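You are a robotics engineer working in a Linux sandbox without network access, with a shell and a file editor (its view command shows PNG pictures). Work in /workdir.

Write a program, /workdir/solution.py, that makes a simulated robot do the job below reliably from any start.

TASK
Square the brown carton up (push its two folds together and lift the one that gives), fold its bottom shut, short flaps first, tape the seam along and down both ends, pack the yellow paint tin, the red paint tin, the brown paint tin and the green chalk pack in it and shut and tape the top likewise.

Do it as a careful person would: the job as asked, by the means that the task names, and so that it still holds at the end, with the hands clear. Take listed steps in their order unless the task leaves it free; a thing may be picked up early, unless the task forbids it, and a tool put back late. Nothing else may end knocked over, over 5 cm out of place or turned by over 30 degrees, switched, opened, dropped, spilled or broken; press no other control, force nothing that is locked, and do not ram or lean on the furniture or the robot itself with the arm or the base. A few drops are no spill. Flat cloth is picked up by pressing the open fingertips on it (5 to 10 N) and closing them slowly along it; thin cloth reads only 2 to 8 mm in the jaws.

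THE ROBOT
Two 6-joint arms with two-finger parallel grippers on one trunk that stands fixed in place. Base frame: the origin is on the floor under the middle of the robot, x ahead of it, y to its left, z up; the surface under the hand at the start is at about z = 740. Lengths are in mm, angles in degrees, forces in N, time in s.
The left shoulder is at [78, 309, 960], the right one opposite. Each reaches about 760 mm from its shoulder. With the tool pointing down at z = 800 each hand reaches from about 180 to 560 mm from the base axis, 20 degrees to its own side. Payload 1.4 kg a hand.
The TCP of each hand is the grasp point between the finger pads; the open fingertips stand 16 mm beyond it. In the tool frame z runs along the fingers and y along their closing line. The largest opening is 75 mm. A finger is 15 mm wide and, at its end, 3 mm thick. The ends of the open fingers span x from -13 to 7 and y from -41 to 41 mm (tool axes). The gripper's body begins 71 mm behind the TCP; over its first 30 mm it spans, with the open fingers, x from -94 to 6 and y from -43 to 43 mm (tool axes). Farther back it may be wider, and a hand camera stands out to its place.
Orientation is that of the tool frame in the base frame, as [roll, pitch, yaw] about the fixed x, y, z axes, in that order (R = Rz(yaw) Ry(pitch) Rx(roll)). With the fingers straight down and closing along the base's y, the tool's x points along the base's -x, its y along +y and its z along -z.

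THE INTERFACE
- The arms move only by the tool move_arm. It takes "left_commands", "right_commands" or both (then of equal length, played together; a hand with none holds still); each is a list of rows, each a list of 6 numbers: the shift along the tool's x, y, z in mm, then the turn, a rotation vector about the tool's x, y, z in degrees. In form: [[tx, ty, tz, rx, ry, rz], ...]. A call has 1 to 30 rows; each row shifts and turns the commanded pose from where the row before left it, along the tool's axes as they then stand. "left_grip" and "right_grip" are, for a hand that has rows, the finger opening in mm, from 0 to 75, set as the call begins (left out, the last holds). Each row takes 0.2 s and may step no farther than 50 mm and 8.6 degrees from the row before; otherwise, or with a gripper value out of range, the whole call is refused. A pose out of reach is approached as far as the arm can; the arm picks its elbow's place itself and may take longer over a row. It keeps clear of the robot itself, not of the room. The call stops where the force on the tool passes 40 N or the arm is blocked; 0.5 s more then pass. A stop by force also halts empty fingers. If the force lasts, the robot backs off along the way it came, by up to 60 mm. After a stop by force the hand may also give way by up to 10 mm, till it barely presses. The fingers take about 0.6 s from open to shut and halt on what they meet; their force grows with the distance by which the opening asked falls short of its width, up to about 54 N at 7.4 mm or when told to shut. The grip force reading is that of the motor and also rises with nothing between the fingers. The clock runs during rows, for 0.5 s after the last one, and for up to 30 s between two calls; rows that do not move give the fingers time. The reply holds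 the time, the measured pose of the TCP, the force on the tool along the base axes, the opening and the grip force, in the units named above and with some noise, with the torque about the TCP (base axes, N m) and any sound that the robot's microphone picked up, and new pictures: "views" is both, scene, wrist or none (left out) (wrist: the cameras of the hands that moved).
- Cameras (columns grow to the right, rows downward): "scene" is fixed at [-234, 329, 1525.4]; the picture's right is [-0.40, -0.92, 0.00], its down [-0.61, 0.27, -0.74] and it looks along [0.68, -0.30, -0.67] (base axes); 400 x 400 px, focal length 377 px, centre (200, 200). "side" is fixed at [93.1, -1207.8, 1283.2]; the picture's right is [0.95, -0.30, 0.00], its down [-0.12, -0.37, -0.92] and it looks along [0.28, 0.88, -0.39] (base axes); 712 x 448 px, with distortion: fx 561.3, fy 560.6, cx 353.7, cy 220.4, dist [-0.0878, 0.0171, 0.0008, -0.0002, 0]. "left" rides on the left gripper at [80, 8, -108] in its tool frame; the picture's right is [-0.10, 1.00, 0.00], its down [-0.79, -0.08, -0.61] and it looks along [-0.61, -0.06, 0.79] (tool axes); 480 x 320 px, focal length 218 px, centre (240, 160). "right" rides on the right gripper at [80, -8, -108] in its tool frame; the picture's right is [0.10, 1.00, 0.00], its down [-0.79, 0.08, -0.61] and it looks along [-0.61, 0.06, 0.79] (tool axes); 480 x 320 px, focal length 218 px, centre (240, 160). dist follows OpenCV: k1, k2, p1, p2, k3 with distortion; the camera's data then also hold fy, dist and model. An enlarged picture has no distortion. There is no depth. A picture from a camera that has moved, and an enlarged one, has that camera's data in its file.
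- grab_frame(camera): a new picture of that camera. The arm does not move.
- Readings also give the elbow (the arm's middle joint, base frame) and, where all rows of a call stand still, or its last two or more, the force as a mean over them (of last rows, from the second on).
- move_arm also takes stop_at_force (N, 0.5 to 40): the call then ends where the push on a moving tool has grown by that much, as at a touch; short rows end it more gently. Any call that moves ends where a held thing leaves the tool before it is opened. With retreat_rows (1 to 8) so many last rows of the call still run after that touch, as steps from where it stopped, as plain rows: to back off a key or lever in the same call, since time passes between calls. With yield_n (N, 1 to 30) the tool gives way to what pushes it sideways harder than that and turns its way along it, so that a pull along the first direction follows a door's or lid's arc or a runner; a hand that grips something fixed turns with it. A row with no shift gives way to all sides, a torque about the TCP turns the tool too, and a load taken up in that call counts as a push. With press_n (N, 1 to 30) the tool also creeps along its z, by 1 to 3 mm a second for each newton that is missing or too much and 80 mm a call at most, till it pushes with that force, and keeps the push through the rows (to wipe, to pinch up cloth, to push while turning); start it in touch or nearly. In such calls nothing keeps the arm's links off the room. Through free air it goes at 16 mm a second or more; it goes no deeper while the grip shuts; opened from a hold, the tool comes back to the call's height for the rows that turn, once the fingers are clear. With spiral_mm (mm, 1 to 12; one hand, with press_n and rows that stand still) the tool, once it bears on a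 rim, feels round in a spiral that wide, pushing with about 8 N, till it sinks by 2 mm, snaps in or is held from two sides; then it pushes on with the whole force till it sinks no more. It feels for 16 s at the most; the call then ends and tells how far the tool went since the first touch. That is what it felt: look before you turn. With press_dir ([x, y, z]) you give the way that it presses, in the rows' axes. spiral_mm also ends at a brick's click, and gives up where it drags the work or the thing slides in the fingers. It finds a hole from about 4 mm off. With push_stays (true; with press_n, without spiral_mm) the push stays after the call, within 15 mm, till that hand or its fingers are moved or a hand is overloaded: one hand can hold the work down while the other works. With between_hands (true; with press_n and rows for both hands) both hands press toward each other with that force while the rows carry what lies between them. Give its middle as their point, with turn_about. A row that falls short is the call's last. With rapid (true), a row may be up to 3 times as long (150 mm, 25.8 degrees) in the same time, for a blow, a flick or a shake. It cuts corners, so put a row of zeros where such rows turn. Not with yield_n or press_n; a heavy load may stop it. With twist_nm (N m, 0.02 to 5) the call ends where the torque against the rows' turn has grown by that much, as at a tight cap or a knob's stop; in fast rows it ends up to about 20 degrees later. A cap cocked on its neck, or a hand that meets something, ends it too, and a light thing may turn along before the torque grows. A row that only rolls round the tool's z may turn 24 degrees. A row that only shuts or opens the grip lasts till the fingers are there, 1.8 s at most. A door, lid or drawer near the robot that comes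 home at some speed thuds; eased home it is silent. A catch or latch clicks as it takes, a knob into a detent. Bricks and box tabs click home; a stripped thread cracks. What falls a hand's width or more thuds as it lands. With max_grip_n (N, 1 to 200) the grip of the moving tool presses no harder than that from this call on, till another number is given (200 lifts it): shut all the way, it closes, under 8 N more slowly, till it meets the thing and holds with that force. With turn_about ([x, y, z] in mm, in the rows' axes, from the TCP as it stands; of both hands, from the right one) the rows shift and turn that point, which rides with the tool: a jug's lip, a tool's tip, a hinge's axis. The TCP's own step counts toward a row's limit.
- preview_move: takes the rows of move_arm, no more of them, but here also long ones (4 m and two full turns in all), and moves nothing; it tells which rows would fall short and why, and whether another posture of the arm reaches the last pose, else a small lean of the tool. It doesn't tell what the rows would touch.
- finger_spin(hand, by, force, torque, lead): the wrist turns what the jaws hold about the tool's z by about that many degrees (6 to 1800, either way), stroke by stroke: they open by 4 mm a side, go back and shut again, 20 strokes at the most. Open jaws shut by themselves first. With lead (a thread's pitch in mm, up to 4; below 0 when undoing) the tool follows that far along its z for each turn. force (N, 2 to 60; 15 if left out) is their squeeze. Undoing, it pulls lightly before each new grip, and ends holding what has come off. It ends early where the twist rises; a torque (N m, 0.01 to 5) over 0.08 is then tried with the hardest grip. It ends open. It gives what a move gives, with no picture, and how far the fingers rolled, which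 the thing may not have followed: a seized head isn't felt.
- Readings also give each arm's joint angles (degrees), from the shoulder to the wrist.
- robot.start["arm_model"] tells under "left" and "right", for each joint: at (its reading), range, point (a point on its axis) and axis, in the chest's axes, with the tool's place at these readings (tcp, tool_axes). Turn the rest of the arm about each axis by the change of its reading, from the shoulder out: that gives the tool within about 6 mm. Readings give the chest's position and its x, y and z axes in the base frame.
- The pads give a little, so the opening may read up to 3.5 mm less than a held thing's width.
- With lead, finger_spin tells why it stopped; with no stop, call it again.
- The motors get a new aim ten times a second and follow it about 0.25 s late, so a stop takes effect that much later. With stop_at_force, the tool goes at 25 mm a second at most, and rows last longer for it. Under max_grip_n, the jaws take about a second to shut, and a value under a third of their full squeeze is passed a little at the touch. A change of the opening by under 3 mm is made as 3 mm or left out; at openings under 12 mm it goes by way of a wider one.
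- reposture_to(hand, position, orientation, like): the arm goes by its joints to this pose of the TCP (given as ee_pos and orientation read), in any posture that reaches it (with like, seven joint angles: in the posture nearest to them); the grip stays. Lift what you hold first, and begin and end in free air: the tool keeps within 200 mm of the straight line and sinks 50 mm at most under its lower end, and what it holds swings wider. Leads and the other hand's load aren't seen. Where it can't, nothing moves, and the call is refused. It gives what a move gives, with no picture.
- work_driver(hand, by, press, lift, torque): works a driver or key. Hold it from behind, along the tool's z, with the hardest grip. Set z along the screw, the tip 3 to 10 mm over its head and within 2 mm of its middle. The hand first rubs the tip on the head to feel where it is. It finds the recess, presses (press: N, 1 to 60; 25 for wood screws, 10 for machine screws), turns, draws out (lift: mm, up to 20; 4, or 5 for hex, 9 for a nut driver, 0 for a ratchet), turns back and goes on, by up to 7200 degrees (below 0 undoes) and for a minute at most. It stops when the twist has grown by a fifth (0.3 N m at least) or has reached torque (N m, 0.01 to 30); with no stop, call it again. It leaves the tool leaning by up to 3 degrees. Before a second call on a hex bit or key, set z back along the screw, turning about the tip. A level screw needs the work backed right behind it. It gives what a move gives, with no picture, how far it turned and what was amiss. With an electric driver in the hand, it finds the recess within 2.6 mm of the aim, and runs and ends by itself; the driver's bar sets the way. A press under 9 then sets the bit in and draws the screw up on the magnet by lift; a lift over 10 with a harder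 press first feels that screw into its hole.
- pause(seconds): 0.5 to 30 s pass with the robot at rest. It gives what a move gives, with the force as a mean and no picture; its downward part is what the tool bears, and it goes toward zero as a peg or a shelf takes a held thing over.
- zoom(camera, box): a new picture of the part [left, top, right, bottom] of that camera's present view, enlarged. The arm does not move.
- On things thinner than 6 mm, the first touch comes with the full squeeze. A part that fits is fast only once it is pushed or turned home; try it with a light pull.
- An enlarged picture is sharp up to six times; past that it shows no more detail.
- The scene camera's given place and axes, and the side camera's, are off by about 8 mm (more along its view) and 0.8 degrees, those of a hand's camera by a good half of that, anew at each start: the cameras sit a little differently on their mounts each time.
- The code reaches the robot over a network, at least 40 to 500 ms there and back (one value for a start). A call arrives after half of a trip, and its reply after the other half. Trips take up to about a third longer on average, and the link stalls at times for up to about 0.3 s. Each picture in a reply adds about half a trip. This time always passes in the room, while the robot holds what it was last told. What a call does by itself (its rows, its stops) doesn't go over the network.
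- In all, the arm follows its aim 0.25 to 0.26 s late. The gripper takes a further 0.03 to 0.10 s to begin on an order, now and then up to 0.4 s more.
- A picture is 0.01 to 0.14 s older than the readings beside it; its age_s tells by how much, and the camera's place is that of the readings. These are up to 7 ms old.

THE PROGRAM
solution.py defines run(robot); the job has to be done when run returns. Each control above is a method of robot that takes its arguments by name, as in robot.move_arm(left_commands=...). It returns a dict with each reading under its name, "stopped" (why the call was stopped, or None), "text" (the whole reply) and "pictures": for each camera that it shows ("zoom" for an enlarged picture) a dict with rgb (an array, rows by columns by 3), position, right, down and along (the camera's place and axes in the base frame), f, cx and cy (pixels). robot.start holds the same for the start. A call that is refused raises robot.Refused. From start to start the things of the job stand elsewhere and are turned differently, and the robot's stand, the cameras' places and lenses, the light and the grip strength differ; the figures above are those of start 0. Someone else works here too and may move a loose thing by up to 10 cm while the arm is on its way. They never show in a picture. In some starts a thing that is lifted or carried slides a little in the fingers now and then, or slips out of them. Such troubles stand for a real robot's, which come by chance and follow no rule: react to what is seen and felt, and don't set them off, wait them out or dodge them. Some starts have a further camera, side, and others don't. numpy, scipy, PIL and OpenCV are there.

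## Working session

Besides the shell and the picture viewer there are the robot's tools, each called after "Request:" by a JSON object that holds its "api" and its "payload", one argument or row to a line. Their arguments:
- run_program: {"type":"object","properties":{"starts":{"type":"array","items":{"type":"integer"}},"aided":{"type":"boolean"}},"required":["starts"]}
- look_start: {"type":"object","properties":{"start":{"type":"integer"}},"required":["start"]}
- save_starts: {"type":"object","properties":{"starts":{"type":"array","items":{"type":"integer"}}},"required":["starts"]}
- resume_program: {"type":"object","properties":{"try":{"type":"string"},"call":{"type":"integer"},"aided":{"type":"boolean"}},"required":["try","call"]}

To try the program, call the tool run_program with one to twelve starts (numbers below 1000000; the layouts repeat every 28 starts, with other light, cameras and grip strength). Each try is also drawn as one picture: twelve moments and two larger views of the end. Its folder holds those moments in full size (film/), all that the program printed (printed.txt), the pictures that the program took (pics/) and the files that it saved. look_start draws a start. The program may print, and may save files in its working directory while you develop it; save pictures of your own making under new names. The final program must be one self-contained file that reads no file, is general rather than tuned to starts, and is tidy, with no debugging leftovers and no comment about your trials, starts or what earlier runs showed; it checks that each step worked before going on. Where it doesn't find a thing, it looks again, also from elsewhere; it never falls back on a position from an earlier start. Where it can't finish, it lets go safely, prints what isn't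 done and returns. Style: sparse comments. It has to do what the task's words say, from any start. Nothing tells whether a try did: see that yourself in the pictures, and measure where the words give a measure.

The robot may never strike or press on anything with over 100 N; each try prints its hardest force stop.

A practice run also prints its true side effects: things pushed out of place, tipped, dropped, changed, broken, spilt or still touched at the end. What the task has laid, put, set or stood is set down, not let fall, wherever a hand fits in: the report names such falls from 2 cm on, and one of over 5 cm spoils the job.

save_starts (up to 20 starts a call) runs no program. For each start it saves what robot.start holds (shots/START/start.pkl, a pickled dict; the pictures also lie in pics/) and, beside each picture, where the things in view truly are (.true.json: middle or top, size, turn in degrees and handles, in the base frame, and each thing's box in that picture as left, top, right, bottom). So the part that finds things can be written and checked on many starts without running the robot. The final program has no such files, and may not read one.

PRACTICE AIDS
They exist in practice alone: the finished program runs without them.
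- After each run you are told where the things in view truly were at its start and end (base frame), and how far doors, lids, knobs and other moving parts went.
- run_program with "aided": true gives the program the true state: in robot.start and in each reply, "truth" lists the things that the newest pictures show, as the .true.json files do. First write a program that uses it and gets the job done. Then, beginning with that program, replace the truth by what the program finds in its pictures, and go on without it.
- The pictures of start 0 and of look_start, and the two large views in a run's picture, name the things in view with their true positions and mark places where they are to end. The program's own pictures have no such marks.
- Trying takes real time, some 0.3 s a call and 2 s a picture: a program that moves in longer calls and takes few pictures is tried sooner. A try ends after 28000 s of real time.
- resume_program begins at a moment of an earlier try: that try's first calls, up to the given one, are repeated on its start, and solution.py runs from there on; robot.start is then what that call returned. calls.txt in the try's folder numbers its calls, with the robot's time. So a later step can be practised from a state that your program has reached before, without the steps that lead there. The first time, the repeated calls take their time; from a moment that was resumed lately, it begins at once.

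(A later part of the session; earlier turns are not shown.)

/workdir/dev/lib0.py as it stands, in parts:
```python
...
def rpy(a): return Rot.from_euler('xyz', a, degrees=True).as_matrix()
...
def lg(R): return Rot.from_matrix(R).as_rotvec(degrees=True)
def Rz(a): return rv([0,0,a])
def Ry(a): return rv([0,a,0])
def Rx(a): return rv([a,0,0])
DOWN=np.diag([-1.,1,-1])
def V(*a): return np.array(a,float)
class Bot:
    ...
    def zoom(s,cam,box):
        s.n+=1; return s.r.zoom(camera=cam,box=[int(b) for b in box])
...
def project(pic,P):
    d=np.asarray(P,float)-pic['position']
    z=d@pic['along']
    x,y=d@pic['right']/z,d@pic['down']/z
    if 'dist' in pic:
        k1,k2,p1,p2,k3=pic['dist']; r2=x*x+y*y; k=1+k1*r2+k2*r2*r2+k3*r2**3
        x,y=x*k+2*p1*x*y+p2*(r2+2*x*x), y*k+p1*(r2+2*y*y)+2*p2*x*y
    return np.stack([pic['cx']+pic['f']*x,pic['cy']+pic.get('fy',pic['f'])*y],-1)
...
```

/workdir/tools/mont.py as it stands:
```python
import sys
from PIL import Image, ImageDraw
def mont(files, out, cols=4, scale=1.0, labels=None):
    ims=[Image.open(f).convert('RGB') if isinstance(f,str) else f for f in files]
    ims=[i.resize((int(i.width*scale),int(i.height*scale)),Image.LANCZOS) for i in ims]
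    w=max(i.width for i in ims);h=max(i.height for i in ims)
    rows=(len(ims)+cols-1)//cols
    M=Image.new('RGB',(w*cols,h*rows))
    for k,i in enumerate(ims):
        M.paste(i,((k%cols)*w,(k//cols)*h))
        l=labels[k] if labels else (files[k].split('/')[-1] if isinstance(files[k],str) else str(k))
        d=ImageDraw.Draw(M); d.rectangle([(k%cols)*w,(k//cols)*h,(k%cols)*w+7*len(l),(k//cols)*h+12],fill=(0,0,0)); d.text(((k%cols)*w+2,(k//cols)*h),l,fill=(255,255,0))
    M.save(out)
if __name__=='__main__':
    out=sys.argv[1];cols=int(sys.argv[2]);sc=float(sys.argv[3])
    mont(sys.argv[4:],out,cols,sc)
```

Request:
{"api": "run_program", "payload": {
  "starts": [1],
  "aided": true
}}

```text
start 1: the program ran to its end; ended at 18 s after 11 calls; force stops 0; side effects: none; picture: runs/004_start1/film.png
truly, at the start (base frame, mm): brown carton middle [385.0, -263.0, 742.0], turned -16.0 degrees; yellow paint tin middle [330.0, 47.0, 759.0], turned -167.0 degrees; brown carton inside top [373.0, -306.0, 813.0], turned -16.0 degrees; red paint tin middle [389.0, -61.0, 759.0], turned 134.0 degrees; brown paint tin middle [468.0, 123.0, 759.0], turned 118.0 degrees; green chalk pack middle [378.0, 167.0, 753.0], turned 123.0 degrees; brown carton left wall middle [356.0, -255.0, 748.0], turned to 2.0 degrees (shut 90.0, open 0.0); brown carton left top flap middle [380.0, -175.0, 748.0], turned to 0.0 degrees (shut 90.0, open 0.0); brown carton front top flap middle [410.0, -180.0, 742.0], turned to 0.0 degrees (shut 90.0, open 0.0); brown carton left bottom flap middle [333.0, -334.0, 748.0], turned to 0.0 degrees (shut 90.0, open 0.0); brown carton front bottom flap middle [361.0, -346.0, 742.0], turned to 0.0 degrees (shut 90.0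, open 0.0); brown carton back wall middle [519.0, -303.0, 751.0], turned to 178.0 degrees (shut 90.0, open 0.0); brown carton back top flap middle [544.0, -220.0, 751.0], turned to 0.0 degrees (shut 90.0, open 0.0); brown carton back bottom flap middle [495.0, -385.0, 751.0], turned to 0.0 degrees (shut 90.0, open 0.0); brown carton right bottom flap middle [525.0, -390.0, 744.0], turned to -0.0 degrees (shut 90.0, open 0.0); red tape gun middle [479.0, -561.0, 769.0], turned -12.0 degrees
truly, at the end (base frame, mm): brown carton middle [385.0, -263.0, 742.0], turned -16.0 degrees; yellow paint tin middle [330.0, 47.0, 759.0], turned -167.0 degrees; brown carton inside top [373.0, -306.0, 813.0], turned -16.0 degrees; red paint tin middle [389.0, -61.0, 759.0], turned 134.0 degrees; brown paint tin middle [468.0, 123.0, 759.0], turned 118.0 degrees; green chalk pack middle [378.0, 167.0, 753.0], turned 123.0 degrees; red tape gun middle [479.0, -561.0, 769.0], turned -12.0 degrees; brown carton back bottom flap middle [495.0, -385.0, 751.0], turned to 0.0 degrees (shut 90.0, open 0.0); brown carton right bottom flap middle [525.0, -390.0, 744.0], turned to -0.0 degrees (shut 90.0, open 0.0); brown carton front bottom flap middle [361.0, -346.0, 742.0], turned to 0.0 degrees (shut 90.0, open 0.0); brown carton back wall middle [519.0, -303.0, 751.0], turned to 178.0 degrees (shut 90.0, open 0.0); brown carton left bottom flap middle [333.0, -334.0, 748.0], turned to 0.0 degrees (shut 90.0, open 0.0); brown carton left wall middle [356.0, -255.0, 748.0], turned to 2.0 degrees (shut 90.0, open 0.0); brown carton back top flap middle [544.0, -220.0, 751.0], turned to 0.0 degrees (shut 90.0, open 0.0); brown carton front top flap middle [410.0, -180.0, 742.0], turned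 to 0.0 degrees (shut 90.0, open 0.0); brown carton left top flap middle [380.0, -175.0, 748.0], turned to 0.0 degrees (shut 90.0, open 0.0)
truly, parts that move: brown carton left wall turns from 90 (shut) to 0 (open) degrees: 2 at the start, 2 to 2 on the way, 2 at the end; brown carton left top flap turns from 90 (shut) to 0 (open) degrees: 0 at the start, 0 to 0 on the way, 0 at the end; brown carton front top flap turns from 90 (shut) to 0 (open) degrees: 0 at the start, 0 to 0 on the way, 0 at the end; brown carton left bottom flap turns from 90 (shut) to 0 (open) degrees: 0 at the start, 0 to 0 on the way, 0 at the end; brown carton front bottom flap turns from 90 (shut) to 0 (open) degrees: 0 at the start, 0 to 0 on the way, 0 at the end; brown carton back wall turns from 90 (shut) to 0 (open) degrees: 178 at the start, 178 to 178 on the way, 178 at the end; brown carton back top flap turns from 90 (shut) to 0 (open) degrees: 0 at the start, 0 to 0 on the way, 0 at the end; brown carton back bottom flap turns from 90 (shut) to 0 (open) degrees: 0 at the start, 0 to 0 on the way, 0 at the end
 'foot_top_z': [740.0, 778.0]}, {'name': 'brown paint tin', 'centre': [468.0, 123.0, 759.0], 'size': [50.0, 50.0, 38.0], 'yaw': 118.0, 'tilt': 0, 'foot_top_z': [740.0, 778.0]}, {'name': 'green chalk pack', 'centre': [378.0, 167.0, 753.0], 'size': [75.0, 45.0, 26.0], 'yaw': 123.0, 'tilt': 0, 'foot_top_z': [740.0, 766.0]}, {'name': 'red tape gun', 'centre': [479.0, -561.0, 769.0], 'size': [307.0, 125.0, 58.0], 'yaw': -12.0, 'tilt': 0, 'foot_top_z': [740.0, 798.0], 'handles': [[384.0, -558.0, 769.0]]}, {'name': 'brown carton back bottom flap', 'centre': [495.0, -385.0, 751.0], 'handles': [[518.0, -421.0, 751.0]], 'moves': 'turns', 'axis': [0.96, -0.28, 0.0], 'pivot': [505.0, -351.0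, 751.0], 'now': 0.0, 'shut_open': [90.0, 0.0]}, {'name': 'brown carton right bottom flap', 'centre': [525.0, -390.0, 744.0], 'handles': [[496.0, -410.0, 743.0]], 'moves': 'turns', 'axis': [-0.96, 0.28, -0.03], 'pivot': [535.0, -356.0, 744.0], 'now': -0.0, 'shut_open': [90.0, 0.0]}, {'name': 'brown carton front bottom flap', 'centre': [361.0, -346.0, 742.0], 'handles': [[322.0, -363.0, 742.0]], 'moves': 'turns', 'axis': [-0.96, 0.28, 0.0], 'pivot': [371.0, -312.0, 742.0], 'now': 0.0, 'shut_open': [90.0, 0.0]}, {'name': 'brown carton back wall', 'centre': [519.0, -303.0, 751.0], 'moves': 'turns', 'axis': [-0.28, -0.96, 0.0], 'pivot': [615.0, -331.0, 749.0], 'now': 178.0, 'shut_open': [90.0, 0.0]}, {'name': 'brown carton left bottom flap', 'centre': [333.0, -334.0, 748.0], 'handles': [[347.0, -366.0, 749.0]], 'moves': 'turns', 'axis': [0.96, -0.28, 0.03], 'pivot': [343.0, -299.0, 748.0], 'now': 0.0, 'shut_open': [90.0, 0.0]}, {'name': 'brown carton left wall', 'centre': [356.0, -255.0, 748.0], 'moves': 'turns', 'axis': [-0.28, -0.96, 0.0], 'pivot': [423.0, -274.0, 749.0], 'now': 2.0, 'shut_open': [90.0, 0.0]}, {'name': 'brown carton back top flap', 'centre': [544.0, -220.0, 751.0], 'handles': [[552.0, -194.0, 751.0]], 'moves': 'turns', 'axis': [-0.96, 0.28, 0.0], 'pivot': [534.0, -254.0, 751.0], 'now': 0.0, 'shut_open': [90.0, 0.0]}, {'name': 'brown carton front top flap', 'centre': [410.0, -180.0, 742.0], 'handles': [[417.0, -154.0, 742.0]], 'moves': 'turns', 'axis': [0.96, -0.28, 0.0], 'pivot': [400.0, -215.0, 742.0], 'now': 0.0, 'shut_open': [90.0, 0.0]}, {'name': 'brown carton left top flap', 'centre': [380.0, -175.0, 748.0], 'handles': [[387.0, -149.0, 748.0]], 'moves': 'turns', 'axis': [-0.96, 0.28, -0.03], 'pivot': [370.0, -210.0, 748.0], 'now': 0.0, 'shut_open': [90.0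, 0.0]}]
```

```bash
cd /workdir; head -n -1 runs/004_start1/printed.txt | cut -c1-260; python3 tools/mont.py scratch/a.png 3 1.3 runs/004_start1/pics/0{0[1-9],1*}_*.png
```

```text
1 right t 0.8 p [ 352.8 -233.4  993.7] err [ 0.1 -0.1  0. ] rot [0. 0. 0.] F [-0.4, -0.5, 0.4] w 75.1 q [11.0, 15.4, 0.0, 83.9, 80.3, 89.6, 11.0]
2 right t 1.7 p [ 352.8 -233.4  993.7] err [ 0.1 -0.1  0. ] rot [0. 0. 0.] F [0.3, -0.6, -0.6] w 75.1 q [11.0, 15.4, 0.0, 83.9, 80.3, 89.6, 11.0]
3 right t 2.6 p [ 352.8 -233.4  993.7] err [ 0.1 -0.1  0. ] rot [0. 0. 0.] F [0.1, -0.7, 0.4] w 75.1 q [11.0, 15.4, 0.0, 83.9, 80.3, 89.6, 11.0]
time_s: 2.6
left_ee_pos: [298.0, 401.9, 950.7]
left_orientation: [179.4, -0.5, -179.8]
left_contact_force: [-1.1, 0.5, -0.3]
left_mean force: [0.29, -0.17, -0.28]
left_moment: [0.01, -0.03, 0.0]
left_gripper_width: 75.1
left_finger_force: 0.1
left_joint angles: [-19.5, 6.7, 0.0, 104.3, 69.3, 90.7, -19.3]
left_elbow: [108.0, 317.1, 1221.9]
right_ee_pos: [352.8, -233.4, 993.7]
right_orientation: [179.5, 0.3, -180.0]
right_contact_force: [0.1, -0.7, 0.4]
right_mean force: [-0.18, -0.04, -0.21]
right_moment: [-0.01, 0.05, -0.02]
right_gripper_width: 75.1
right_finger_force: 0.0
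right_joint angles: [11.0, 15.4, 0.0, 83.9, 80.3, 89.6, 11.0]
right_elbow: [148.9, -283.1, 1214.1]
right joints allow a turn about the tool's z of: [110.0, -130.0]
chest position: [-0.1, -0.1, 960.1]
chest axes: [[1.0, 0.0, 0.0], [0.0, 1.0, 0.0], [0.0, 0.0, 1.0]]
4 right t 5.1 p [ 469.3 -511.2  912.9] err [-10.7  49.8  12.9] rot [-1.6 -3.3  1.9] F [-13.3, 7.8, -5.4] w 75.1 q [-25.8, 56.4, 0.0, 36.0, 83.9, 90.0, -15.7]
5 right t 6.1 p [ 471.6 -512.   914.1] err [-8.4 49.  14.1] rot [-1.9 -3.8  1.9] F [-8.0, 4.3, -3.5] w 75.1 q [-25.8, 56.6, 0.0, 35.3, 83.8, 90.0, -15.7]
6 right t 7.0 p [ 469.9 -511.2  911.8] err [-10.1  49.8  51.8] rot [ -7.4 -32.7   2.1] F [-10.9, 5.4, -4.5] w 75.1 q [-25.8, 56.7, 0.0, 35.7, 83.9, 90.0, -15.7]
7 right t 8.0 p [ 471.5 -512.   912.3] err [-58.5  59.   52.3] rot [ -7.5 -33.    2.1] F [6.9, -2.9, 1.6] w 75.1 q [-25.8, 57.0, 0.0, 35.1, 84.0, 90.0, -15.7]
9 right t 9.8 p [ 482.8 -480.8  884.7] err [-57.2  59.2  54.7] rot [ -5.9 -28.7   1.9] F [6.2, -4.2, 0.8] w 75.1 q [-24.4, 27.6, 0.0, 94.0, 29.7, 83.3, -12.6]
10 right t 13.2 p [ 497.8 -446.8  891. ] err [-62.2  63.2  61. ] rot [ -5.3 -29.    2.3] F [3.4, -2.9, 0.2] w 75.1 q [-22.7, 20.9, 0.0, 106.9, 21.2, 93.1, 76.7]
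11 right t 17.9 p [ 483.7 -535.7  902.3] err [-56.3  64.3  72.3] rot [ -6.1 -30.2   1.9] F [-2.5, 3.1, 0.8] w 75.1 q [-26.9, 25.2, 0.0, 96.8, 28.2, 81.7, -76.7]
```

View /workdir/scratch/a.png

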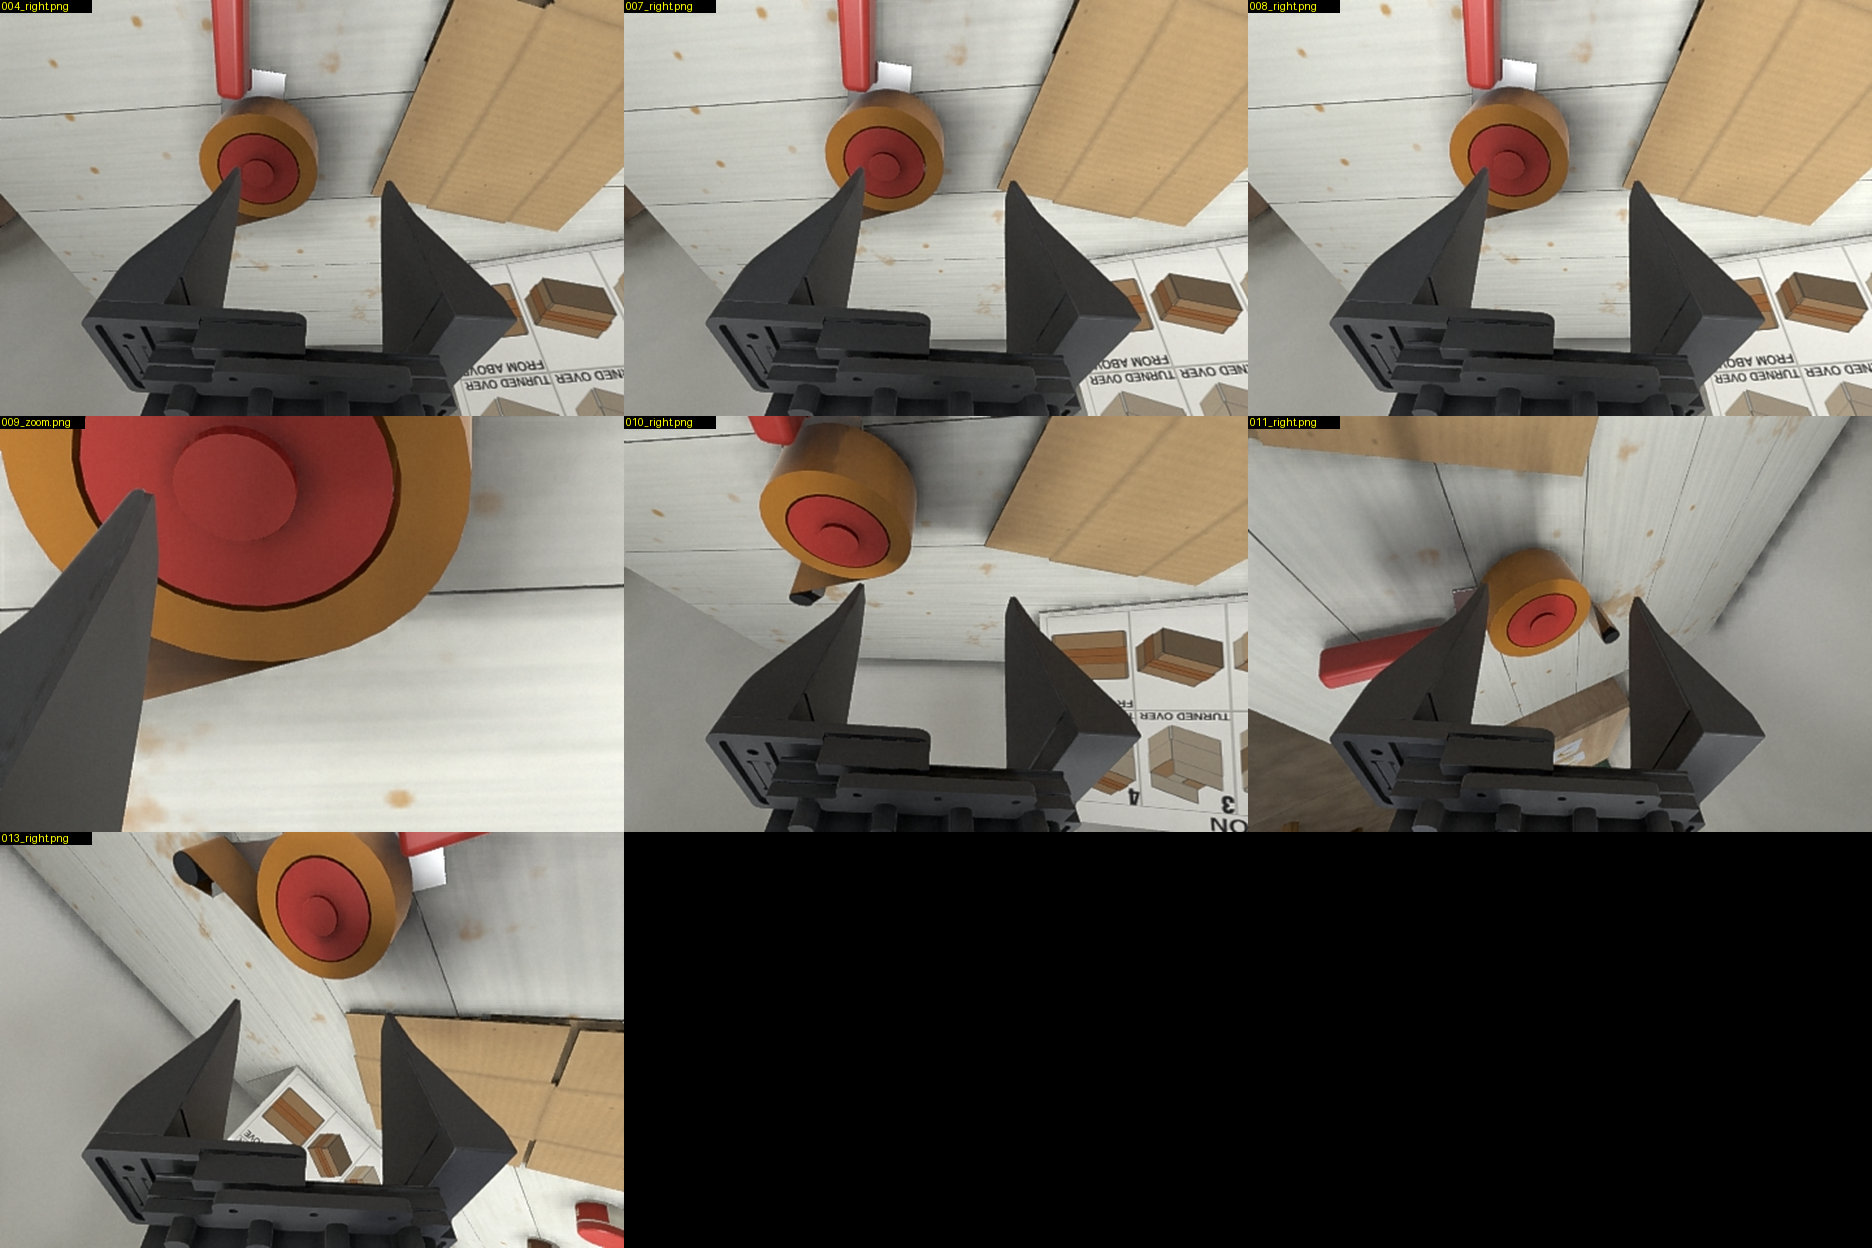

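```bash
cd /workdir; python3 - <<'E'
import pickle, numpy as np
from scipy.spatial.transform import Rotation as Rot
np.set_printoptions(precision=3,suppress=True,linewidth=200)
for s in (0,5):
  d=pickle.load(open(f'shots/{s}/start.pkl','rb'))
  for h in ('left','right'):
    m=d['arm_model'][h]
    P=np.array(m['point']);A=np.array(m['axis']);q=np.array(m['at']);t=np.array(m['tcp']);R=np.array(m['tool_axes']).T
    # undo to zero
    for j in range(7):
        if not A[j].any(): continue
        Q=Rot.from_rotvec(-A[j]/np.linalg.norm(A[j])*q[j],degrees=True).as_matrix()
        P[j+1:]=(P[j+1:]-P[j])@Q.T+P[j];A[j+1:]=A[j+1:]@Q.T;t=Q@(t-P[j])+P[j];R=Q@R
    print(s,h);print(np.c_[P,A]);print(t);print(R)
E
```

```text
0 left
[[ 60.    300.    -40.9     0.      0.     -1.   ]
 [ 79.99  300.006   0.     -0.      1.      0.   ]
 [ 79.99  300.006   0.      0.      0.      0.   ]
 [ 80.012 299.932 264.052  -0.      1.      0.   ]
 [ 20.076 299.967 509.034  -0.      1.      0.   ]
 [-19.402 299.971 583.045  -1.     -0.      0.   ]
 [ 20.054 264.68  583.003   0.      1.     -0.   ]]
[ 64.094 133.712 583.025]
[[ 1.  0. -0.]
 [ 0.  0. -1.]
 [-0.  1.  0.]]
0 right
[[  60.    -300.     -40.9      0.       0.       1.   ]
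 [  80.026 -299.949   -0.      -0.       1.       0.   ]
 [  80.026 -299.949   -0.       0.       0.       0.   ]
 [  80.026 -300.017  263.979   -0.       1.      -0.   ]
 [  20.004 -299.961  508.995   -0.       1.       0.   ]
 [ -19.519 -299.998  583.01     1.       0.       0.   ]
 [  20.039 -264.688  583.079   -0.       1.       0.   ]]
[  63.962 -133.731  583.087]
[[ 1.  0. -0.]
 [ 0.  0.  1.]
 [ 0. -1.  0.]]
5 left
[[ 60.    300.    -40.9     0.      0.     -1.   ]
 [ 80.041 300.032   0.     -0.      1.      0.   ]
 [ 80.041 300.032   0.      0.      0.      0.   ]
 [ 79.987 299.964 264.023  -0.      1.      0.   ]
 [ 20.01  299.985 509.087  -0.      1.     -0.   ]
 [-19.484 299.982 583.091  -1.     -0.      0.   ]
 [ 20.093 264.679 583.047  -0.      1.      0.   ]]
[ 64.05  133.698 583.118]
[[ 1.  0.  0.]
 [ 0.  0. -1.]
 [-0.  1. -0.]]
5 right
[[  60.    -300.     -40.9      0.       0.       1.   ]
 [  80.021 -299.982    0.       0.       1.       0.   ]
 [  80.021 -299.982    0.       0.       0.       0.   ]
 [  79.941 -299.963  264.002    0.       1.       0.   ]
 [  19.925 -300.023  509.06     0.       1.       0.   ]
 [ -19.542 -300.042  583.077    1.      -0.      -0.   ]
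 [  19.975 -264.758  583.049    0.       1.      -0.   ]]
[  63.943 -133.709  583.037]
[[ 1. -0.  0.]
 [-0.  0.  1.]
 [-0. -1. -0.]]
```

```bash
cd /workdir; cat > dev/kin.py <<'E'
LIM=np.array([[-148,173],[-88,118],[36,175],[-88,88],[2,178],[-118,118]],float)
SGN={'left':1,'right':-1}
def fk(h,q,links=False):
    s=SGN[h]
    R=Rz(-s*q[0]); p=V(60,300*s,960)+R@V(20,0,0); L=[p]
    R=R@Ry(q[1]); p=p+R@V(0,0,264); L.append(p)
    R=R@Ry(q[2]); p=p+R@V(-60,0,245); L.append(p)
    R=R@Ry(q[3]); p=p+R@V(0,0,74); L.append(p)
    R=R@Rx(-s*(q[4]-90))@Rz(-s*q[5]); p=p+R@V(44,0,166.3)
    return (p,R,L) if links else (p,R)
def ik(h,p,R):
    s=SGN[h]
    W=np.asarray(p,float)-R@V(44,0,166.3)-V(60,300*s,960)
    a=np.degrees(np.arctan2(W[1],W[0])); M=Rz(-a)@R; z=M[:,2]
    yaw=-np.degrees(np.arcsin(np.clip(z[1],-1,1))); pit=np.degrees(np.arctan2(z[0],z[2]))
    if pit<-60: pit+=360
    N=Rx(-yaw)@Ry(-pit)@M; roll=np.degrees(np.arctan2(N[1,0],N[0,0]))
    x=np.hypot(W[0],W[1])-20-74*np.sin(np.radians(pit)); y=W[2]-74*np.cos(np.radians(pit))
    l1,l2=264,np.hypot(60,245); d=np.hypot(x,y)
    c=(d*d-l1*l1-l2*l2)/(2*l1*l2); e=np.arccos(np.clip(c,-1,1))
    sh=np.degrees(np.arctan2(x,y)-np.arctan2(l2*np.sin(e),l1+l2*np.cos(e)))
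    el=np.degrees(e)+13.76-max(0,c-1)*200
    return V(-s*a,sh,el,pit-sh-el,90-s*yaw,-s*roll)
def margin(h,p,R):
    q=ik(h,p,R); return float(np.minimum(q-LIM[:,0],LIM[:,1]-q).min())
E
python3 - <<'E'
exec(open('/workdir/dev/lib0.py').read()); exec(open('/workdir/dev/kin.py').read())
for s in (0,5,9):
  d=pickle.load(open(f'/workdir/shots/{s}/start.pkl','rb'))
  for h in ('left','right'):
    q=np.delete(d[h+'_joint angles'],2); p,R=fk(h,q)
    print(p-d[h+'_ee_pos'],lg(R@rpy(d[h+'_orientation']).T),ik(h,p,R)-q)
q=V(-22.7, 20.9, 106.9, 21.2, 93.1, 76.7);print(fk('right',q)[0]);q=V(-26.9, 25.2, 96.8, 28.2, 81.7, -76.7);print(fk('right',q)[0],ik('right',*fk('right',q)))
for z in (760,850,950,1020):
  for t in (-30,-15,0,15,30,45,60,90):
    ok=[r for r in range(60,900,5) if margin('right',V(r,-300,z),Ry(-t)@DOWN)>0]
    print(z,t,(ok[0],ok[-1]) if ok else None,end=' | ')
  print()
E
```

```text
[0.2 0.  0.1] [ 0.1 -0.1  0. ] [-0. -0. -0.  0.  0. -0.]
[0.2 0.1 0.3] [-0.  -0.1 -0. ] [ 0.  0. -0.  0.  0.  0.]
[ 0.  -0.1 -0.2] [-0.   0.1 -0. ] [ 0. -0. -0.  0.  0.  0.]
[-0.2  0.2  0.3] [ 0. -0.  0.] [ 0. -0. -0.  0.  0.  0.]
[0.  0.  0.3] [0.1 0.  0. ] [ 0. -0. -0.  0.  0. -0.]
[-0.3  0.1  0.1] [-0.  0. -0.] [ 0. -0. -0.  0.  0.  0.]
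[ 498.  -446.6  890.9]
[ 484.1 -535.7  902.5] [-26.9  25.2  96.8  28.2  81.7 -76.7]
760 -30 (60, 415) | 760 -15 (60, 480) | 760 0 (115, 540) | 760 15 (175, 600) | 760 30 (245, 665) | 760 45 (305, 725) | 760 60 (375, 770) | 760 90 (640, 800) | 
850 -30 (60, 370) | 850 -15 (60, 455) | 850 0 (60, 525) | 850 15 (65, 585) | 850 30 (125, 650) | 850 45 (195, 715) | 850 60 (340, 770) | 850 90 (585, 820) | 
950 -30 (95, 225) | 950 -15 (90, 365) | 950 0 (90, 475) | 950 15 (90, 545) | 950 30 (110, 615) | 950 45 (150, 685) | 950 60 (215, 750) | 950 90 (400, 825) | 
1020 -30 None | 1020 -15 None | 1020 0 (195, 370) | 1020 15 (145, 505) | 1020 30 (120, 575) | 1020 45 (150, 650) | 1020 60 (185, 720) | 1020 90 (295, 815) | 
```

```bash
cd /workdir; cat > dev/e2.py <<'E'
def run(robot):
    b=Bot(robot)
    z=robot.start['pictures']['scene']['position']
    if abs(z[0]-229.7)<1:
        b.zoom('scene',[190,230,360,400]); b.zoom('scene',[285,260,355,330])
    elif abs(z[0]-844.5)<1:
        b.zoom('scene',[25,80,135,190]); b.zoom('scene',[25,115,85,175])
    else:
        b.zoom('scene',[60,45,160,145]); b.zoom('scene',[60,80,110,130])
E
cat dev/lib0.py dev/kin.py dev/e2.py > solution.py
```

```text
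(no output)
```

Request:
{"api": "run_program", "payload": {
  "starts": [2,25,13]
}}

```text
start 2: the program ran to its end; ended at 1 s after 2 calls; force stops 0; side effects: none; picture: runs/005_start2/film.png
truly, at the start (base frame, mm): brown carton middle [351.0, -74.0, 742.0], turned -88.0 degrees; yellow paint tin middle [592.0, 59.0, 759.0], turned 168.0 degrees; brown carton inside top [307.0, -76.0, 813.0], turned -88.0 degrees; red paint tin middle [454.0, 216.0, 759.0], turned 146.0 degrees; brown paint tin middle [361.0, 132.0, 759.0], turned -132.0 degrees; green chalk pack middle [470.0, 106.0, 753.0], turned -173.0 degrees; brown carton left bottom flap middle [268.0, -47.0, 748.0], turned to 0.0 degrees (shut 90.0, open 0.0); brown carton front bottom flap middle [265.0, -77.0, 742.0], turned to 0.0 degrees (shut 90.0, open 0.0); brown carton left wall middle [350.0, -44.0, 748.0], turned to 2.0 degrees (shut 90.0, open 0.0); brown carton back bottom flap middle [270.0, -217.0, 751.0], turned to 0.0 degrees (shut 90.0, open 0.0); brown carton back wall middle [356.0, -214.0, 751.0], turned to 178.0 degrees (shut 90.0, open 0.0); brown carton left top flap middle [433.0, -41.0, 748.0], turned to 0.0 degrees (shut 90.0, open 0.0); brown carton front top flap middle [437.0, -71.0, 742.0], turned to 0.0 degrees (shut 90.0, open 0.0); brown carton right bottom flap middle [275.0, -247.0, 744.0], turned to -0.0 degrees (shut 90.0, open 0.0); brown carton right wall middle [357.0, -244.0, 744.0], turned to 2.0 degrees (shut 90.0, open 0.0); brown carton back top flap middle [442.0, -211.0, 751.0], turned to 0.0 degrees (shut 90.0, open 0.0)
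truly, at the end (base frame, mm): brown carton middle [351.0, -74.0, 742.0], turned -88.0 degrees; yellow paint tin middle [592.0, 59.0, 759.0], turned 168.0 degrees; brown carton inside top [307.0, -76.0, 813.0], turned -88.0 degrees; red paint tin middle [454.0, 216.0, 759.0], turned 146.0 degrees; brown paint tin middle [361.0, 132.0, 759.0], turned -132.0 degrees; green chalk pack middle [470.0, 106.0, 753.0], turned -173.0 degrees; brown carton left bottom flap middle [268.0, -47.0, 748.0], turned to 0.0 degrees (shut 90.0, open 0.0); brown carton front bottom flap middle [265.0, -77.0, 742.0], turned to 0.0 degrees (shut 90.0, open 0.0); brown carton left wall middle [350.0, -44.0, 748.0], turned to 2.0 degrees (shut 90.0, open 0.0); brown carton back bottom flap middle [270.0, -217.0, 751.0], turned to 0.0 degrees (shut 90.0, open 0.0); brown carton back wall middle [356.0, -214.0, 751.0], turned to 178.0 degrees (shut 90.0, open 0.0); brown carton left top flap middle [433.0, -41.0, 748.0], turned to 0.0 degrees (shut 90.0, open 0.0); brown carton front top flap middle [437.0, -71.0, 742.0], turned to 0.0 degrees (shut 90.0, open 0.0); brown carton right bottom flap middle [275.0, -247.0, 744.0], turned to -0.0 degrees (shut 90.0, open 0.0); brown carton right wall middle [357.0, -244.0, 744.0], turned to 2.0 degrees (shut 90.0, open 0.0); brown carton back top flap middle [442.0, -211.0, 751.0], turned to 0.0 degrees (shut 90.0, open 0.0)
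truly, parts that move: brown carton left bottom flap turns from 90 (shut) to 0 (open) degrees: 0 at the start, 0 to 0 on the way, 0 at the end; brown carton front bottom flap turns from 90 (shut) to 0 (open) degrees: 0 at the start, 0 to 0 on the way, 0 at the end; brown carton left wall turns from 90 (shut) to 0 (open) degrees: 2 at the start, 2 to 2 on the way, 2 at the end; brown carton back bottom flap turns from 90 (shut) to 0 (open) degrees: 0 at the start, 0 to 0 on the way, 0 at the end; brown carton back wall turns from 90 (shut) to 0 (open) degrees: 178 at the start, 178 to 178 on the way, 178 at the end; brown carton left top flap turns from 90 (shut) to 0 (open) degrees: 0 at the start, 0 to 0 on the way, 0 at the end; brown carton front top flap turns from 90 (shut) to 0 (open) degrees: 0 at the start, 0 to 0 on the way, 0 at the end; brown carton right bottom flap turns from 90 (shut) to 0 (open) degrees: -0 at the start, -0 to -0 on the way, -0 at the end

start 25: the program ran to its end; ended at 0 s after 2 calls; force stops 0; side effects: none; picture: runs/005_start25/film.png
truly, at the start (base frame, mm): brown carton middle [446.0, -42.0, 742.0], turned -90.0 degrees; yellow paint tin middle [543.0, 288.0, 759.0], turned -73.0 degrees; brown carton inside top [402.0, -42.0, 813.0], turned -90.0 degrees; red paint tin middle [284.0, 329.0, 759.0], turned -76.0 degrees; brown paint tin middle [351.0, 206.0, 759.0], turned -119.0 degrees; green chalk pack middle [421.0, 353.0, 753.0], turned -150.0 degrees; brown carton left bottom flap middle [364.0, -12.0, 748.0], turned to 0.0 degrees (shut 90.0, open 0.0); brown carton front bottom flap middle [360.0, -42.0, 742.0], turned to 0.0 degrees (shut 90.0, open 0.0); brown carton back bottom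 flap middle [360.0, -182.0, 751.0], turned to 0.0 degrees (shut 90.0, open 0.0); brown carton left wall middle [446.0, -11.0, 748.0], turned to 2.0 degrees (shut 90.0, open 0.0); brown carton right bottom flap middle [364.0, -212.0, 744.0], turned to -0.0 degrees (shut 90.0, open 0.0); brown carton back wall middle [447.0, -181.0, 751.0], turned to 178.0 degrees (shut 90.0, open 0.0); brown carton right wall middle [447.0, -212.0, 744.0], turned to 2.0 degrees (shut 90.0, open 0.0); brown carton left top flap middle [529.0, -11.0, 748.0], turned to 0.0 degrees (shut 90.0, open 0.0); brown carton front top flap middle [533.0, -41.0, 742.0], turned to 0.0 degrees (shut 90.0, open 0.0); brown carton back top flap middle [533.0, -181.0, 751.0], turned to 0.0 degrees (shut 90.0, open 0.0)
truly, at the end (base frame, mm): brown carton middle [446.0, -42.0, 742.0], turned -90.0 degrees; yellow paint tin middle [543.0, 288.0, 759.0], turned -73.0 degrees; brown carton inside top [402.0, -42.0, 813.0], turned -90.0 degrees; red paint tin middle [284.0, 329.0, 759.0], turned -76.0 degrees; brown paint tin middle [351.0, 206.0, 759.0], turned -119.0 degrees; green chalk pack middle [421.0, 353.0, 753.0], turned -150.0 degrees; brown carton left bottom flap middle [364.0, -12.0, 748.0], turned to 0.0 degrees (shut 90.0, open 0.0); brown carton front bottom flap middle [360.0, -42.0, 742.0], turned to 0.0 degrees (shut 90.0, open 0.0); brown carton back bottom flap middle [360.0, -182.0, 751.0], turned to 0.0 degrees (shut 90.0, open 0.0); brown carton left wall middle [446.0, -11.0, 748.0], turned to 2.0 degrees (shut 90.0, open 0.0); brown carton right bottom flap middle [364.0, -212.0, 744.0], turned to -0.0 degrees (shut 90.0, open 0.0); brown carton back wall middle [447.0,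 -181.0, 751.0], turned to 178.0 degrees (shut 90.0, open 0.0); brown carton right wall middle [447.0, -212.0, 744.0], turned to 2.0 degrees (shut 90.0, open 0.0); brown carton left top flap middle [529.0, -11.0, 748.0], turned to 0.0 degrees (shut 90.0, open 0.0); brown carton front top flap middle [533.0, -41.0, 742.0], turned to 0.0 degrees (shut 90.0, open 0.0); brown carton back top flap middle [533.0, -181.0, 751.0], turned to 0.0 degrees (shut 90.0, open 0.0)
truly, parts that move: brown carton left bottom flap turns from 90 (shut) to 0 (open) degrees: 0 at the start, 0 to 0 on the way, 0 at the end; brown carton front bottom flap turns from 90 (shut) to 0 (open) degrees: 0 at the start, 0 to 0 on the way, 0 at the end; brown carton back bottom flap turns from 90 (shut) to 0 (open) degrees: 0 at the start, 0 to 0 on the way, 0 at the end; brown carton left wall turns from 90 (shut) to 0 (open) degrees: 2 at the start, 2 to 2 on the way, 2 at the end; brown carton right bottom flap turns from 90 (shut) to 0 (open) degrees: -0 at the start, -0 to -0 on the way, -0 at the end; brown carton back wall turns from 90 (shut) to 0 (open) degrees: 178 at the start, 178 to 178 on the way, 178 at the end; brown carton right wall turns from 90 (shut) to 0 (open) degrees: 2 at the start, 2 to 2 on the way, 2 at the end; brown carton left top flap turns from 90 (shut) to 0 (open) degrees: 0 at the start, 0 to 0 on the way, 0 at the end

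start 13: the program ran to its end; ended at 1 s after 2 calls; force stops 0; side effects: none; picture: runs/005_start13/film.png
truly, at the start (base frame, mm): brown carton middle [403.0, -201.0, 742.0], turned -97.0 degrees; yellow paint tin middle [542.0, 79.0, 759.0], turned 51.0 degrees; brown carton inside top [359.0, -196.0, 813.0], turned -97.0 degrees; red paint tin middle [265.0, 135.0, 759.0], turned 76.0 degrees; brown paint tin middle [444.0, 207.0, 759.0], turned 149.0 degrees; green chalk pack middle [273.0, -32.0, 753.0], turned -69.0 degrees; brown carton left wall middle [407.0, -172.0, 748.0], turned to 2.0 degrees (shut 90.0, open 0.0); brown carton left bottom flap middle [325.0, -162.0, 748.0], turned to 0.0 degrees (shut 90.0, open 0.0); brown carton front bottom flap middle [318.0, -192.0, 742.0], turned to 0.0 degrees (shut 90.0, open 0.0); brown carton back wall middle [388.0, -340.0, 751.0], turned to 178.0 degrees (shut 90.0, open 0.0); brown carton back bottom flap middle [302.0, -331.0, 751.0], turned to 0.0 degrees (shut 90.0, open 0.0); brown carton left top flap middle [489.0, -181.0, 748.0], turned to 0.0 degrees (shut 90.0, open 0.0); brown carton front top flap middle [489.0, -211.0, 742.0], turned to 0.0 degrees (shut 90.0, open 0.0); brown carton right wall middle [384.0, -371.0, 744.0], turned to 2.0 degrees (shut 90.0, open 0.0); brown carton right bottom flap middle [302.0, -361.0, 744.0], turned to -0.0 degrees (shut 90.0, open 0.0); brown carton back top flap middle [473.0, -350.0, 751.0], turned to 0.0 degrees (shut 90.0, open 0.0)
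truly, at the end (base frame, mm): brown carton middle [403.0, -201.0, 742.0], turned -97.0 degrees; yellow paint tin middle [542.0, 79.0, 759.0], turned 51.0 degrees; brown carton inside top [359.0, -196.0, 813.0], turned -97.0 degrees; red paint tin middle [265.0, 135.0, 759.0], turned 76.0 degrees; brown paint tin middle [444.0, 207.0, 759.0], turned 149.0 degrees; green chalk pack middle [273.0, -32.0, 753.0], turned -69.0 degrees; brown carton left wall middle [407.0, -172.0, 748.0], turned to 2.0 degrees (shut 90.0, open 0.0); brown carton left bottom flap middle [325.0, -162.0, 748.0], turned to 0.0 degrees (shut 90.0, open 0.0); brown carton front bottom flap middle [318.0, -192.0, 742.0], turned to 0.0 degrees (shut 90.0, open 0.0); brown carton back wall middle [388.0, -340.0, 751.0], turned to 178.0 degrees (shut 90.0, open 0.0); brown carton back bottom flap middle [302.0, -331.0, 751.0], turned to 0.0 degrees (shut 90.0, open 0.0); brown carton left top flap middle [489.0, -181.0, 748.0], turned to 0.0 degrees (shut 90.0, open 0.0); brown carton front top flap middle [489.0, -211.0, 742.0], turned to 0.0 degrees (shut 90.0, open 0.0); brown carton right wall middle [384.0, -371.0, 744.0], turned to 2.0 degrees (shut 90.0, open 0.0); brown carton right bottom flap middle [302.0, -361.0, 744.0], turned to -0.0 degrees (shut 90.0, open 0.0); brown carton back top flap middle [473.0, -350.0, 751.0], turned to 0.0 degrees (shut 90.0, open 0.0)
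truly, parts that move: brown carton left wall turns from 90 (shut) to 0 (open) degrees: 2 at the start, 2 to 2 on the way, 2 at the end; brown carton left bottom flap turns from 90 (shut) to 0 (open) degrees: 0 at the start, 0 to 0 on the way, 0 at the end; brown carton front bottom flap turns from 90 (shut) to 0 (open) degrees: 0 at the start, 0 to 0 on the way, 0 at the end; brown carton back wall turns from 90 (shut) to 0 (open) degrees: 178 at the start, 178 to 178 on the way, 178 at the end; brown carton back bottom flap turns from 90 (shut) to 0 (open) degrees: 0 at the start, 0 to 0 on the way, 0 at the end; brown carton left top flap turns from 90 (shut) to 0 (open) degrees: 0 at the start, 0 to 0 on the way, 0 at the end; brown carton front top flap turns from 90 (shut) to 0 (open) degrees: 0 at the start, 0 to 0 on the way, 0 at the end; brown carton right wall turns from 90 (shut) to 0 (open) degrees: 2 at the start, 2 to 2 on the way, 2 at the end
```

```bash
cd /workdir; python3 tools/mont.py scratch/a.png 3 1.25 runs/005_start{2,25,13}/pics/001_zoom.png runs/005_start{2,25,13}/pics/002_zoom.png
```

```text
(no output)
```

View /workdir/scratch/a.png

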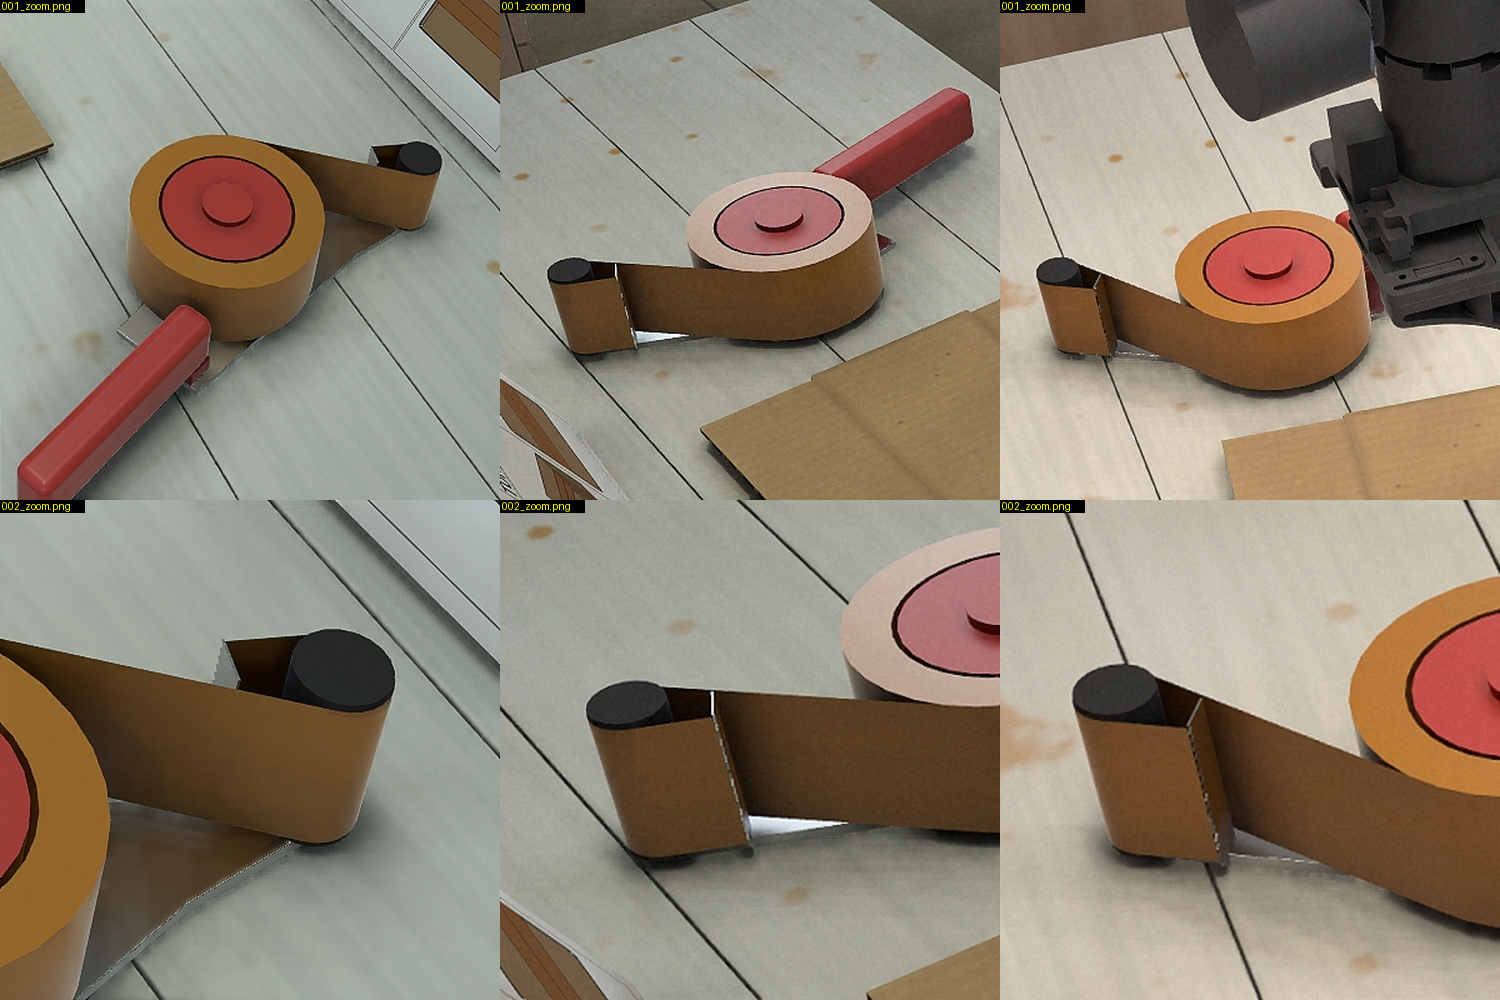

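```bash
cd /workdir; cat > tools/ut.py <<'E'
import sys,json,glob,cv2
sys.path.insert(0,'/workdir/tools')
exec(open('/workdir/dev/lib0.py').read()); exec(open('/workdir/dev/kin.py').read())
from PIL import Image, ImageDraw
from mont import mont
def loadpic(f):
    f=f[:-4] if f.endswith('.png') else f
    d=json.load(open(f+'.json')); d={k:(np.array(v) if isinstance(v,list) else v) for k,v in d.items()}
    d['rgb']=np.array(Image.open(f+'.png').convert('RGB')); return d
def ray(pic,u):
    u=np.asarray(u,float); x=(u[...,0]-pic['cx'])/pic['f']; y=(u[...,1]-pic['cy'])/pic.get('fy',pic['f'])
    if 'dist' in pic:
        o=cv2.undistortPoints(np.stack([x,y],-1).reshape(-1,1,2),np.eye(3),np.array(pic['dist'],float)).reshape(x.shape+(2,)); x,y=o[...,0],o[...,1]
    return pic['along']+x[...,None]*pic['right']+y[...,None]*pic['down']
def onplane(pic,u,z):
    d=ray(pic,u); return pic['position']+d*((z-pic['position'][2])/d[...,2])[...,None]
def rectify(pic,o,ex,ey,rx,ry,res=0.5,grid=20):
    xs=np.arange(rx[0],rx[1],res); ys=np.arange(ry[1],ry[0],-res); X,Y=np.meshgrid(xs,ys)
    P=np.asarray(o,float)+X[...,None]*np.asarray(ex,float)+Y[...,None]*np.asarray(ey,float); u=project(pic,P).astype(np.float32)
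    im=Image.fromarray(cv2.remap(pic['rgb'],u[...,0],u[...,1],cv2.INTER_CUBIC))
    if grid:
        d=ImageDraw.Draw(im,'RGBA')
        for x in np.arange(np.ceil(rx[0]/grid)*grid,rx[1],grid): d.line([((x-rx[0])/res,0),((x-rx[0])/res,im.height)],fill=(0,0,255,70)); d.text(((x-rx[0])/res+1,14),str(int(x)),fill=(0,0,255))
        for y in np.arange(np.ceil(ry[0]/grid)*grid,ry[1],grid): d.line([(0,(ry[1]-y)/res),(im.width,(ry[1]-y)/res)],fill=(0,0,255,70)); d.text((1,(ry[1]-y)/res),str(int(y)),fill=(0,0,255))
    return im
E
python3 - <<'E'
exec(open('/workdir/tools/ut.py').read())
ims=[]
for f,hub,he in (('runs/005_start2/pics/001_zoom',(227,203),(40,468)),('runs/005_start25/pics/001_zoom',(278,215),(457,92))):
    p=loadpic(f); c=onplane(p,V(*hub)/1.25,798); h=onplane(p,V(*he)/1.25,786); print(c,h)
    ex=c-h; ex[2]=0; ex/=np.linalg.norm(ex); ex=Rz(-5)@ex; ey=np.cross([0,0,1],ex); print(np.degrees(np.arctan2(ex[1],ex[0])))
    for z in (794,742):
        ims.append(rectify(p,V(c[0],c[1],z),ex,ey,(-200,160),(-110,90),0.4))
mont(ims,'scratch/a.png',2)
E
```

```text
[ 534.4 -416.1  798. ] [ 378.  -508.1  786. ]
25.465567195233568
[ 472.8 -403.9  798. ] [ 299.9 -489.1  786. ]
21.226134623532072
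```

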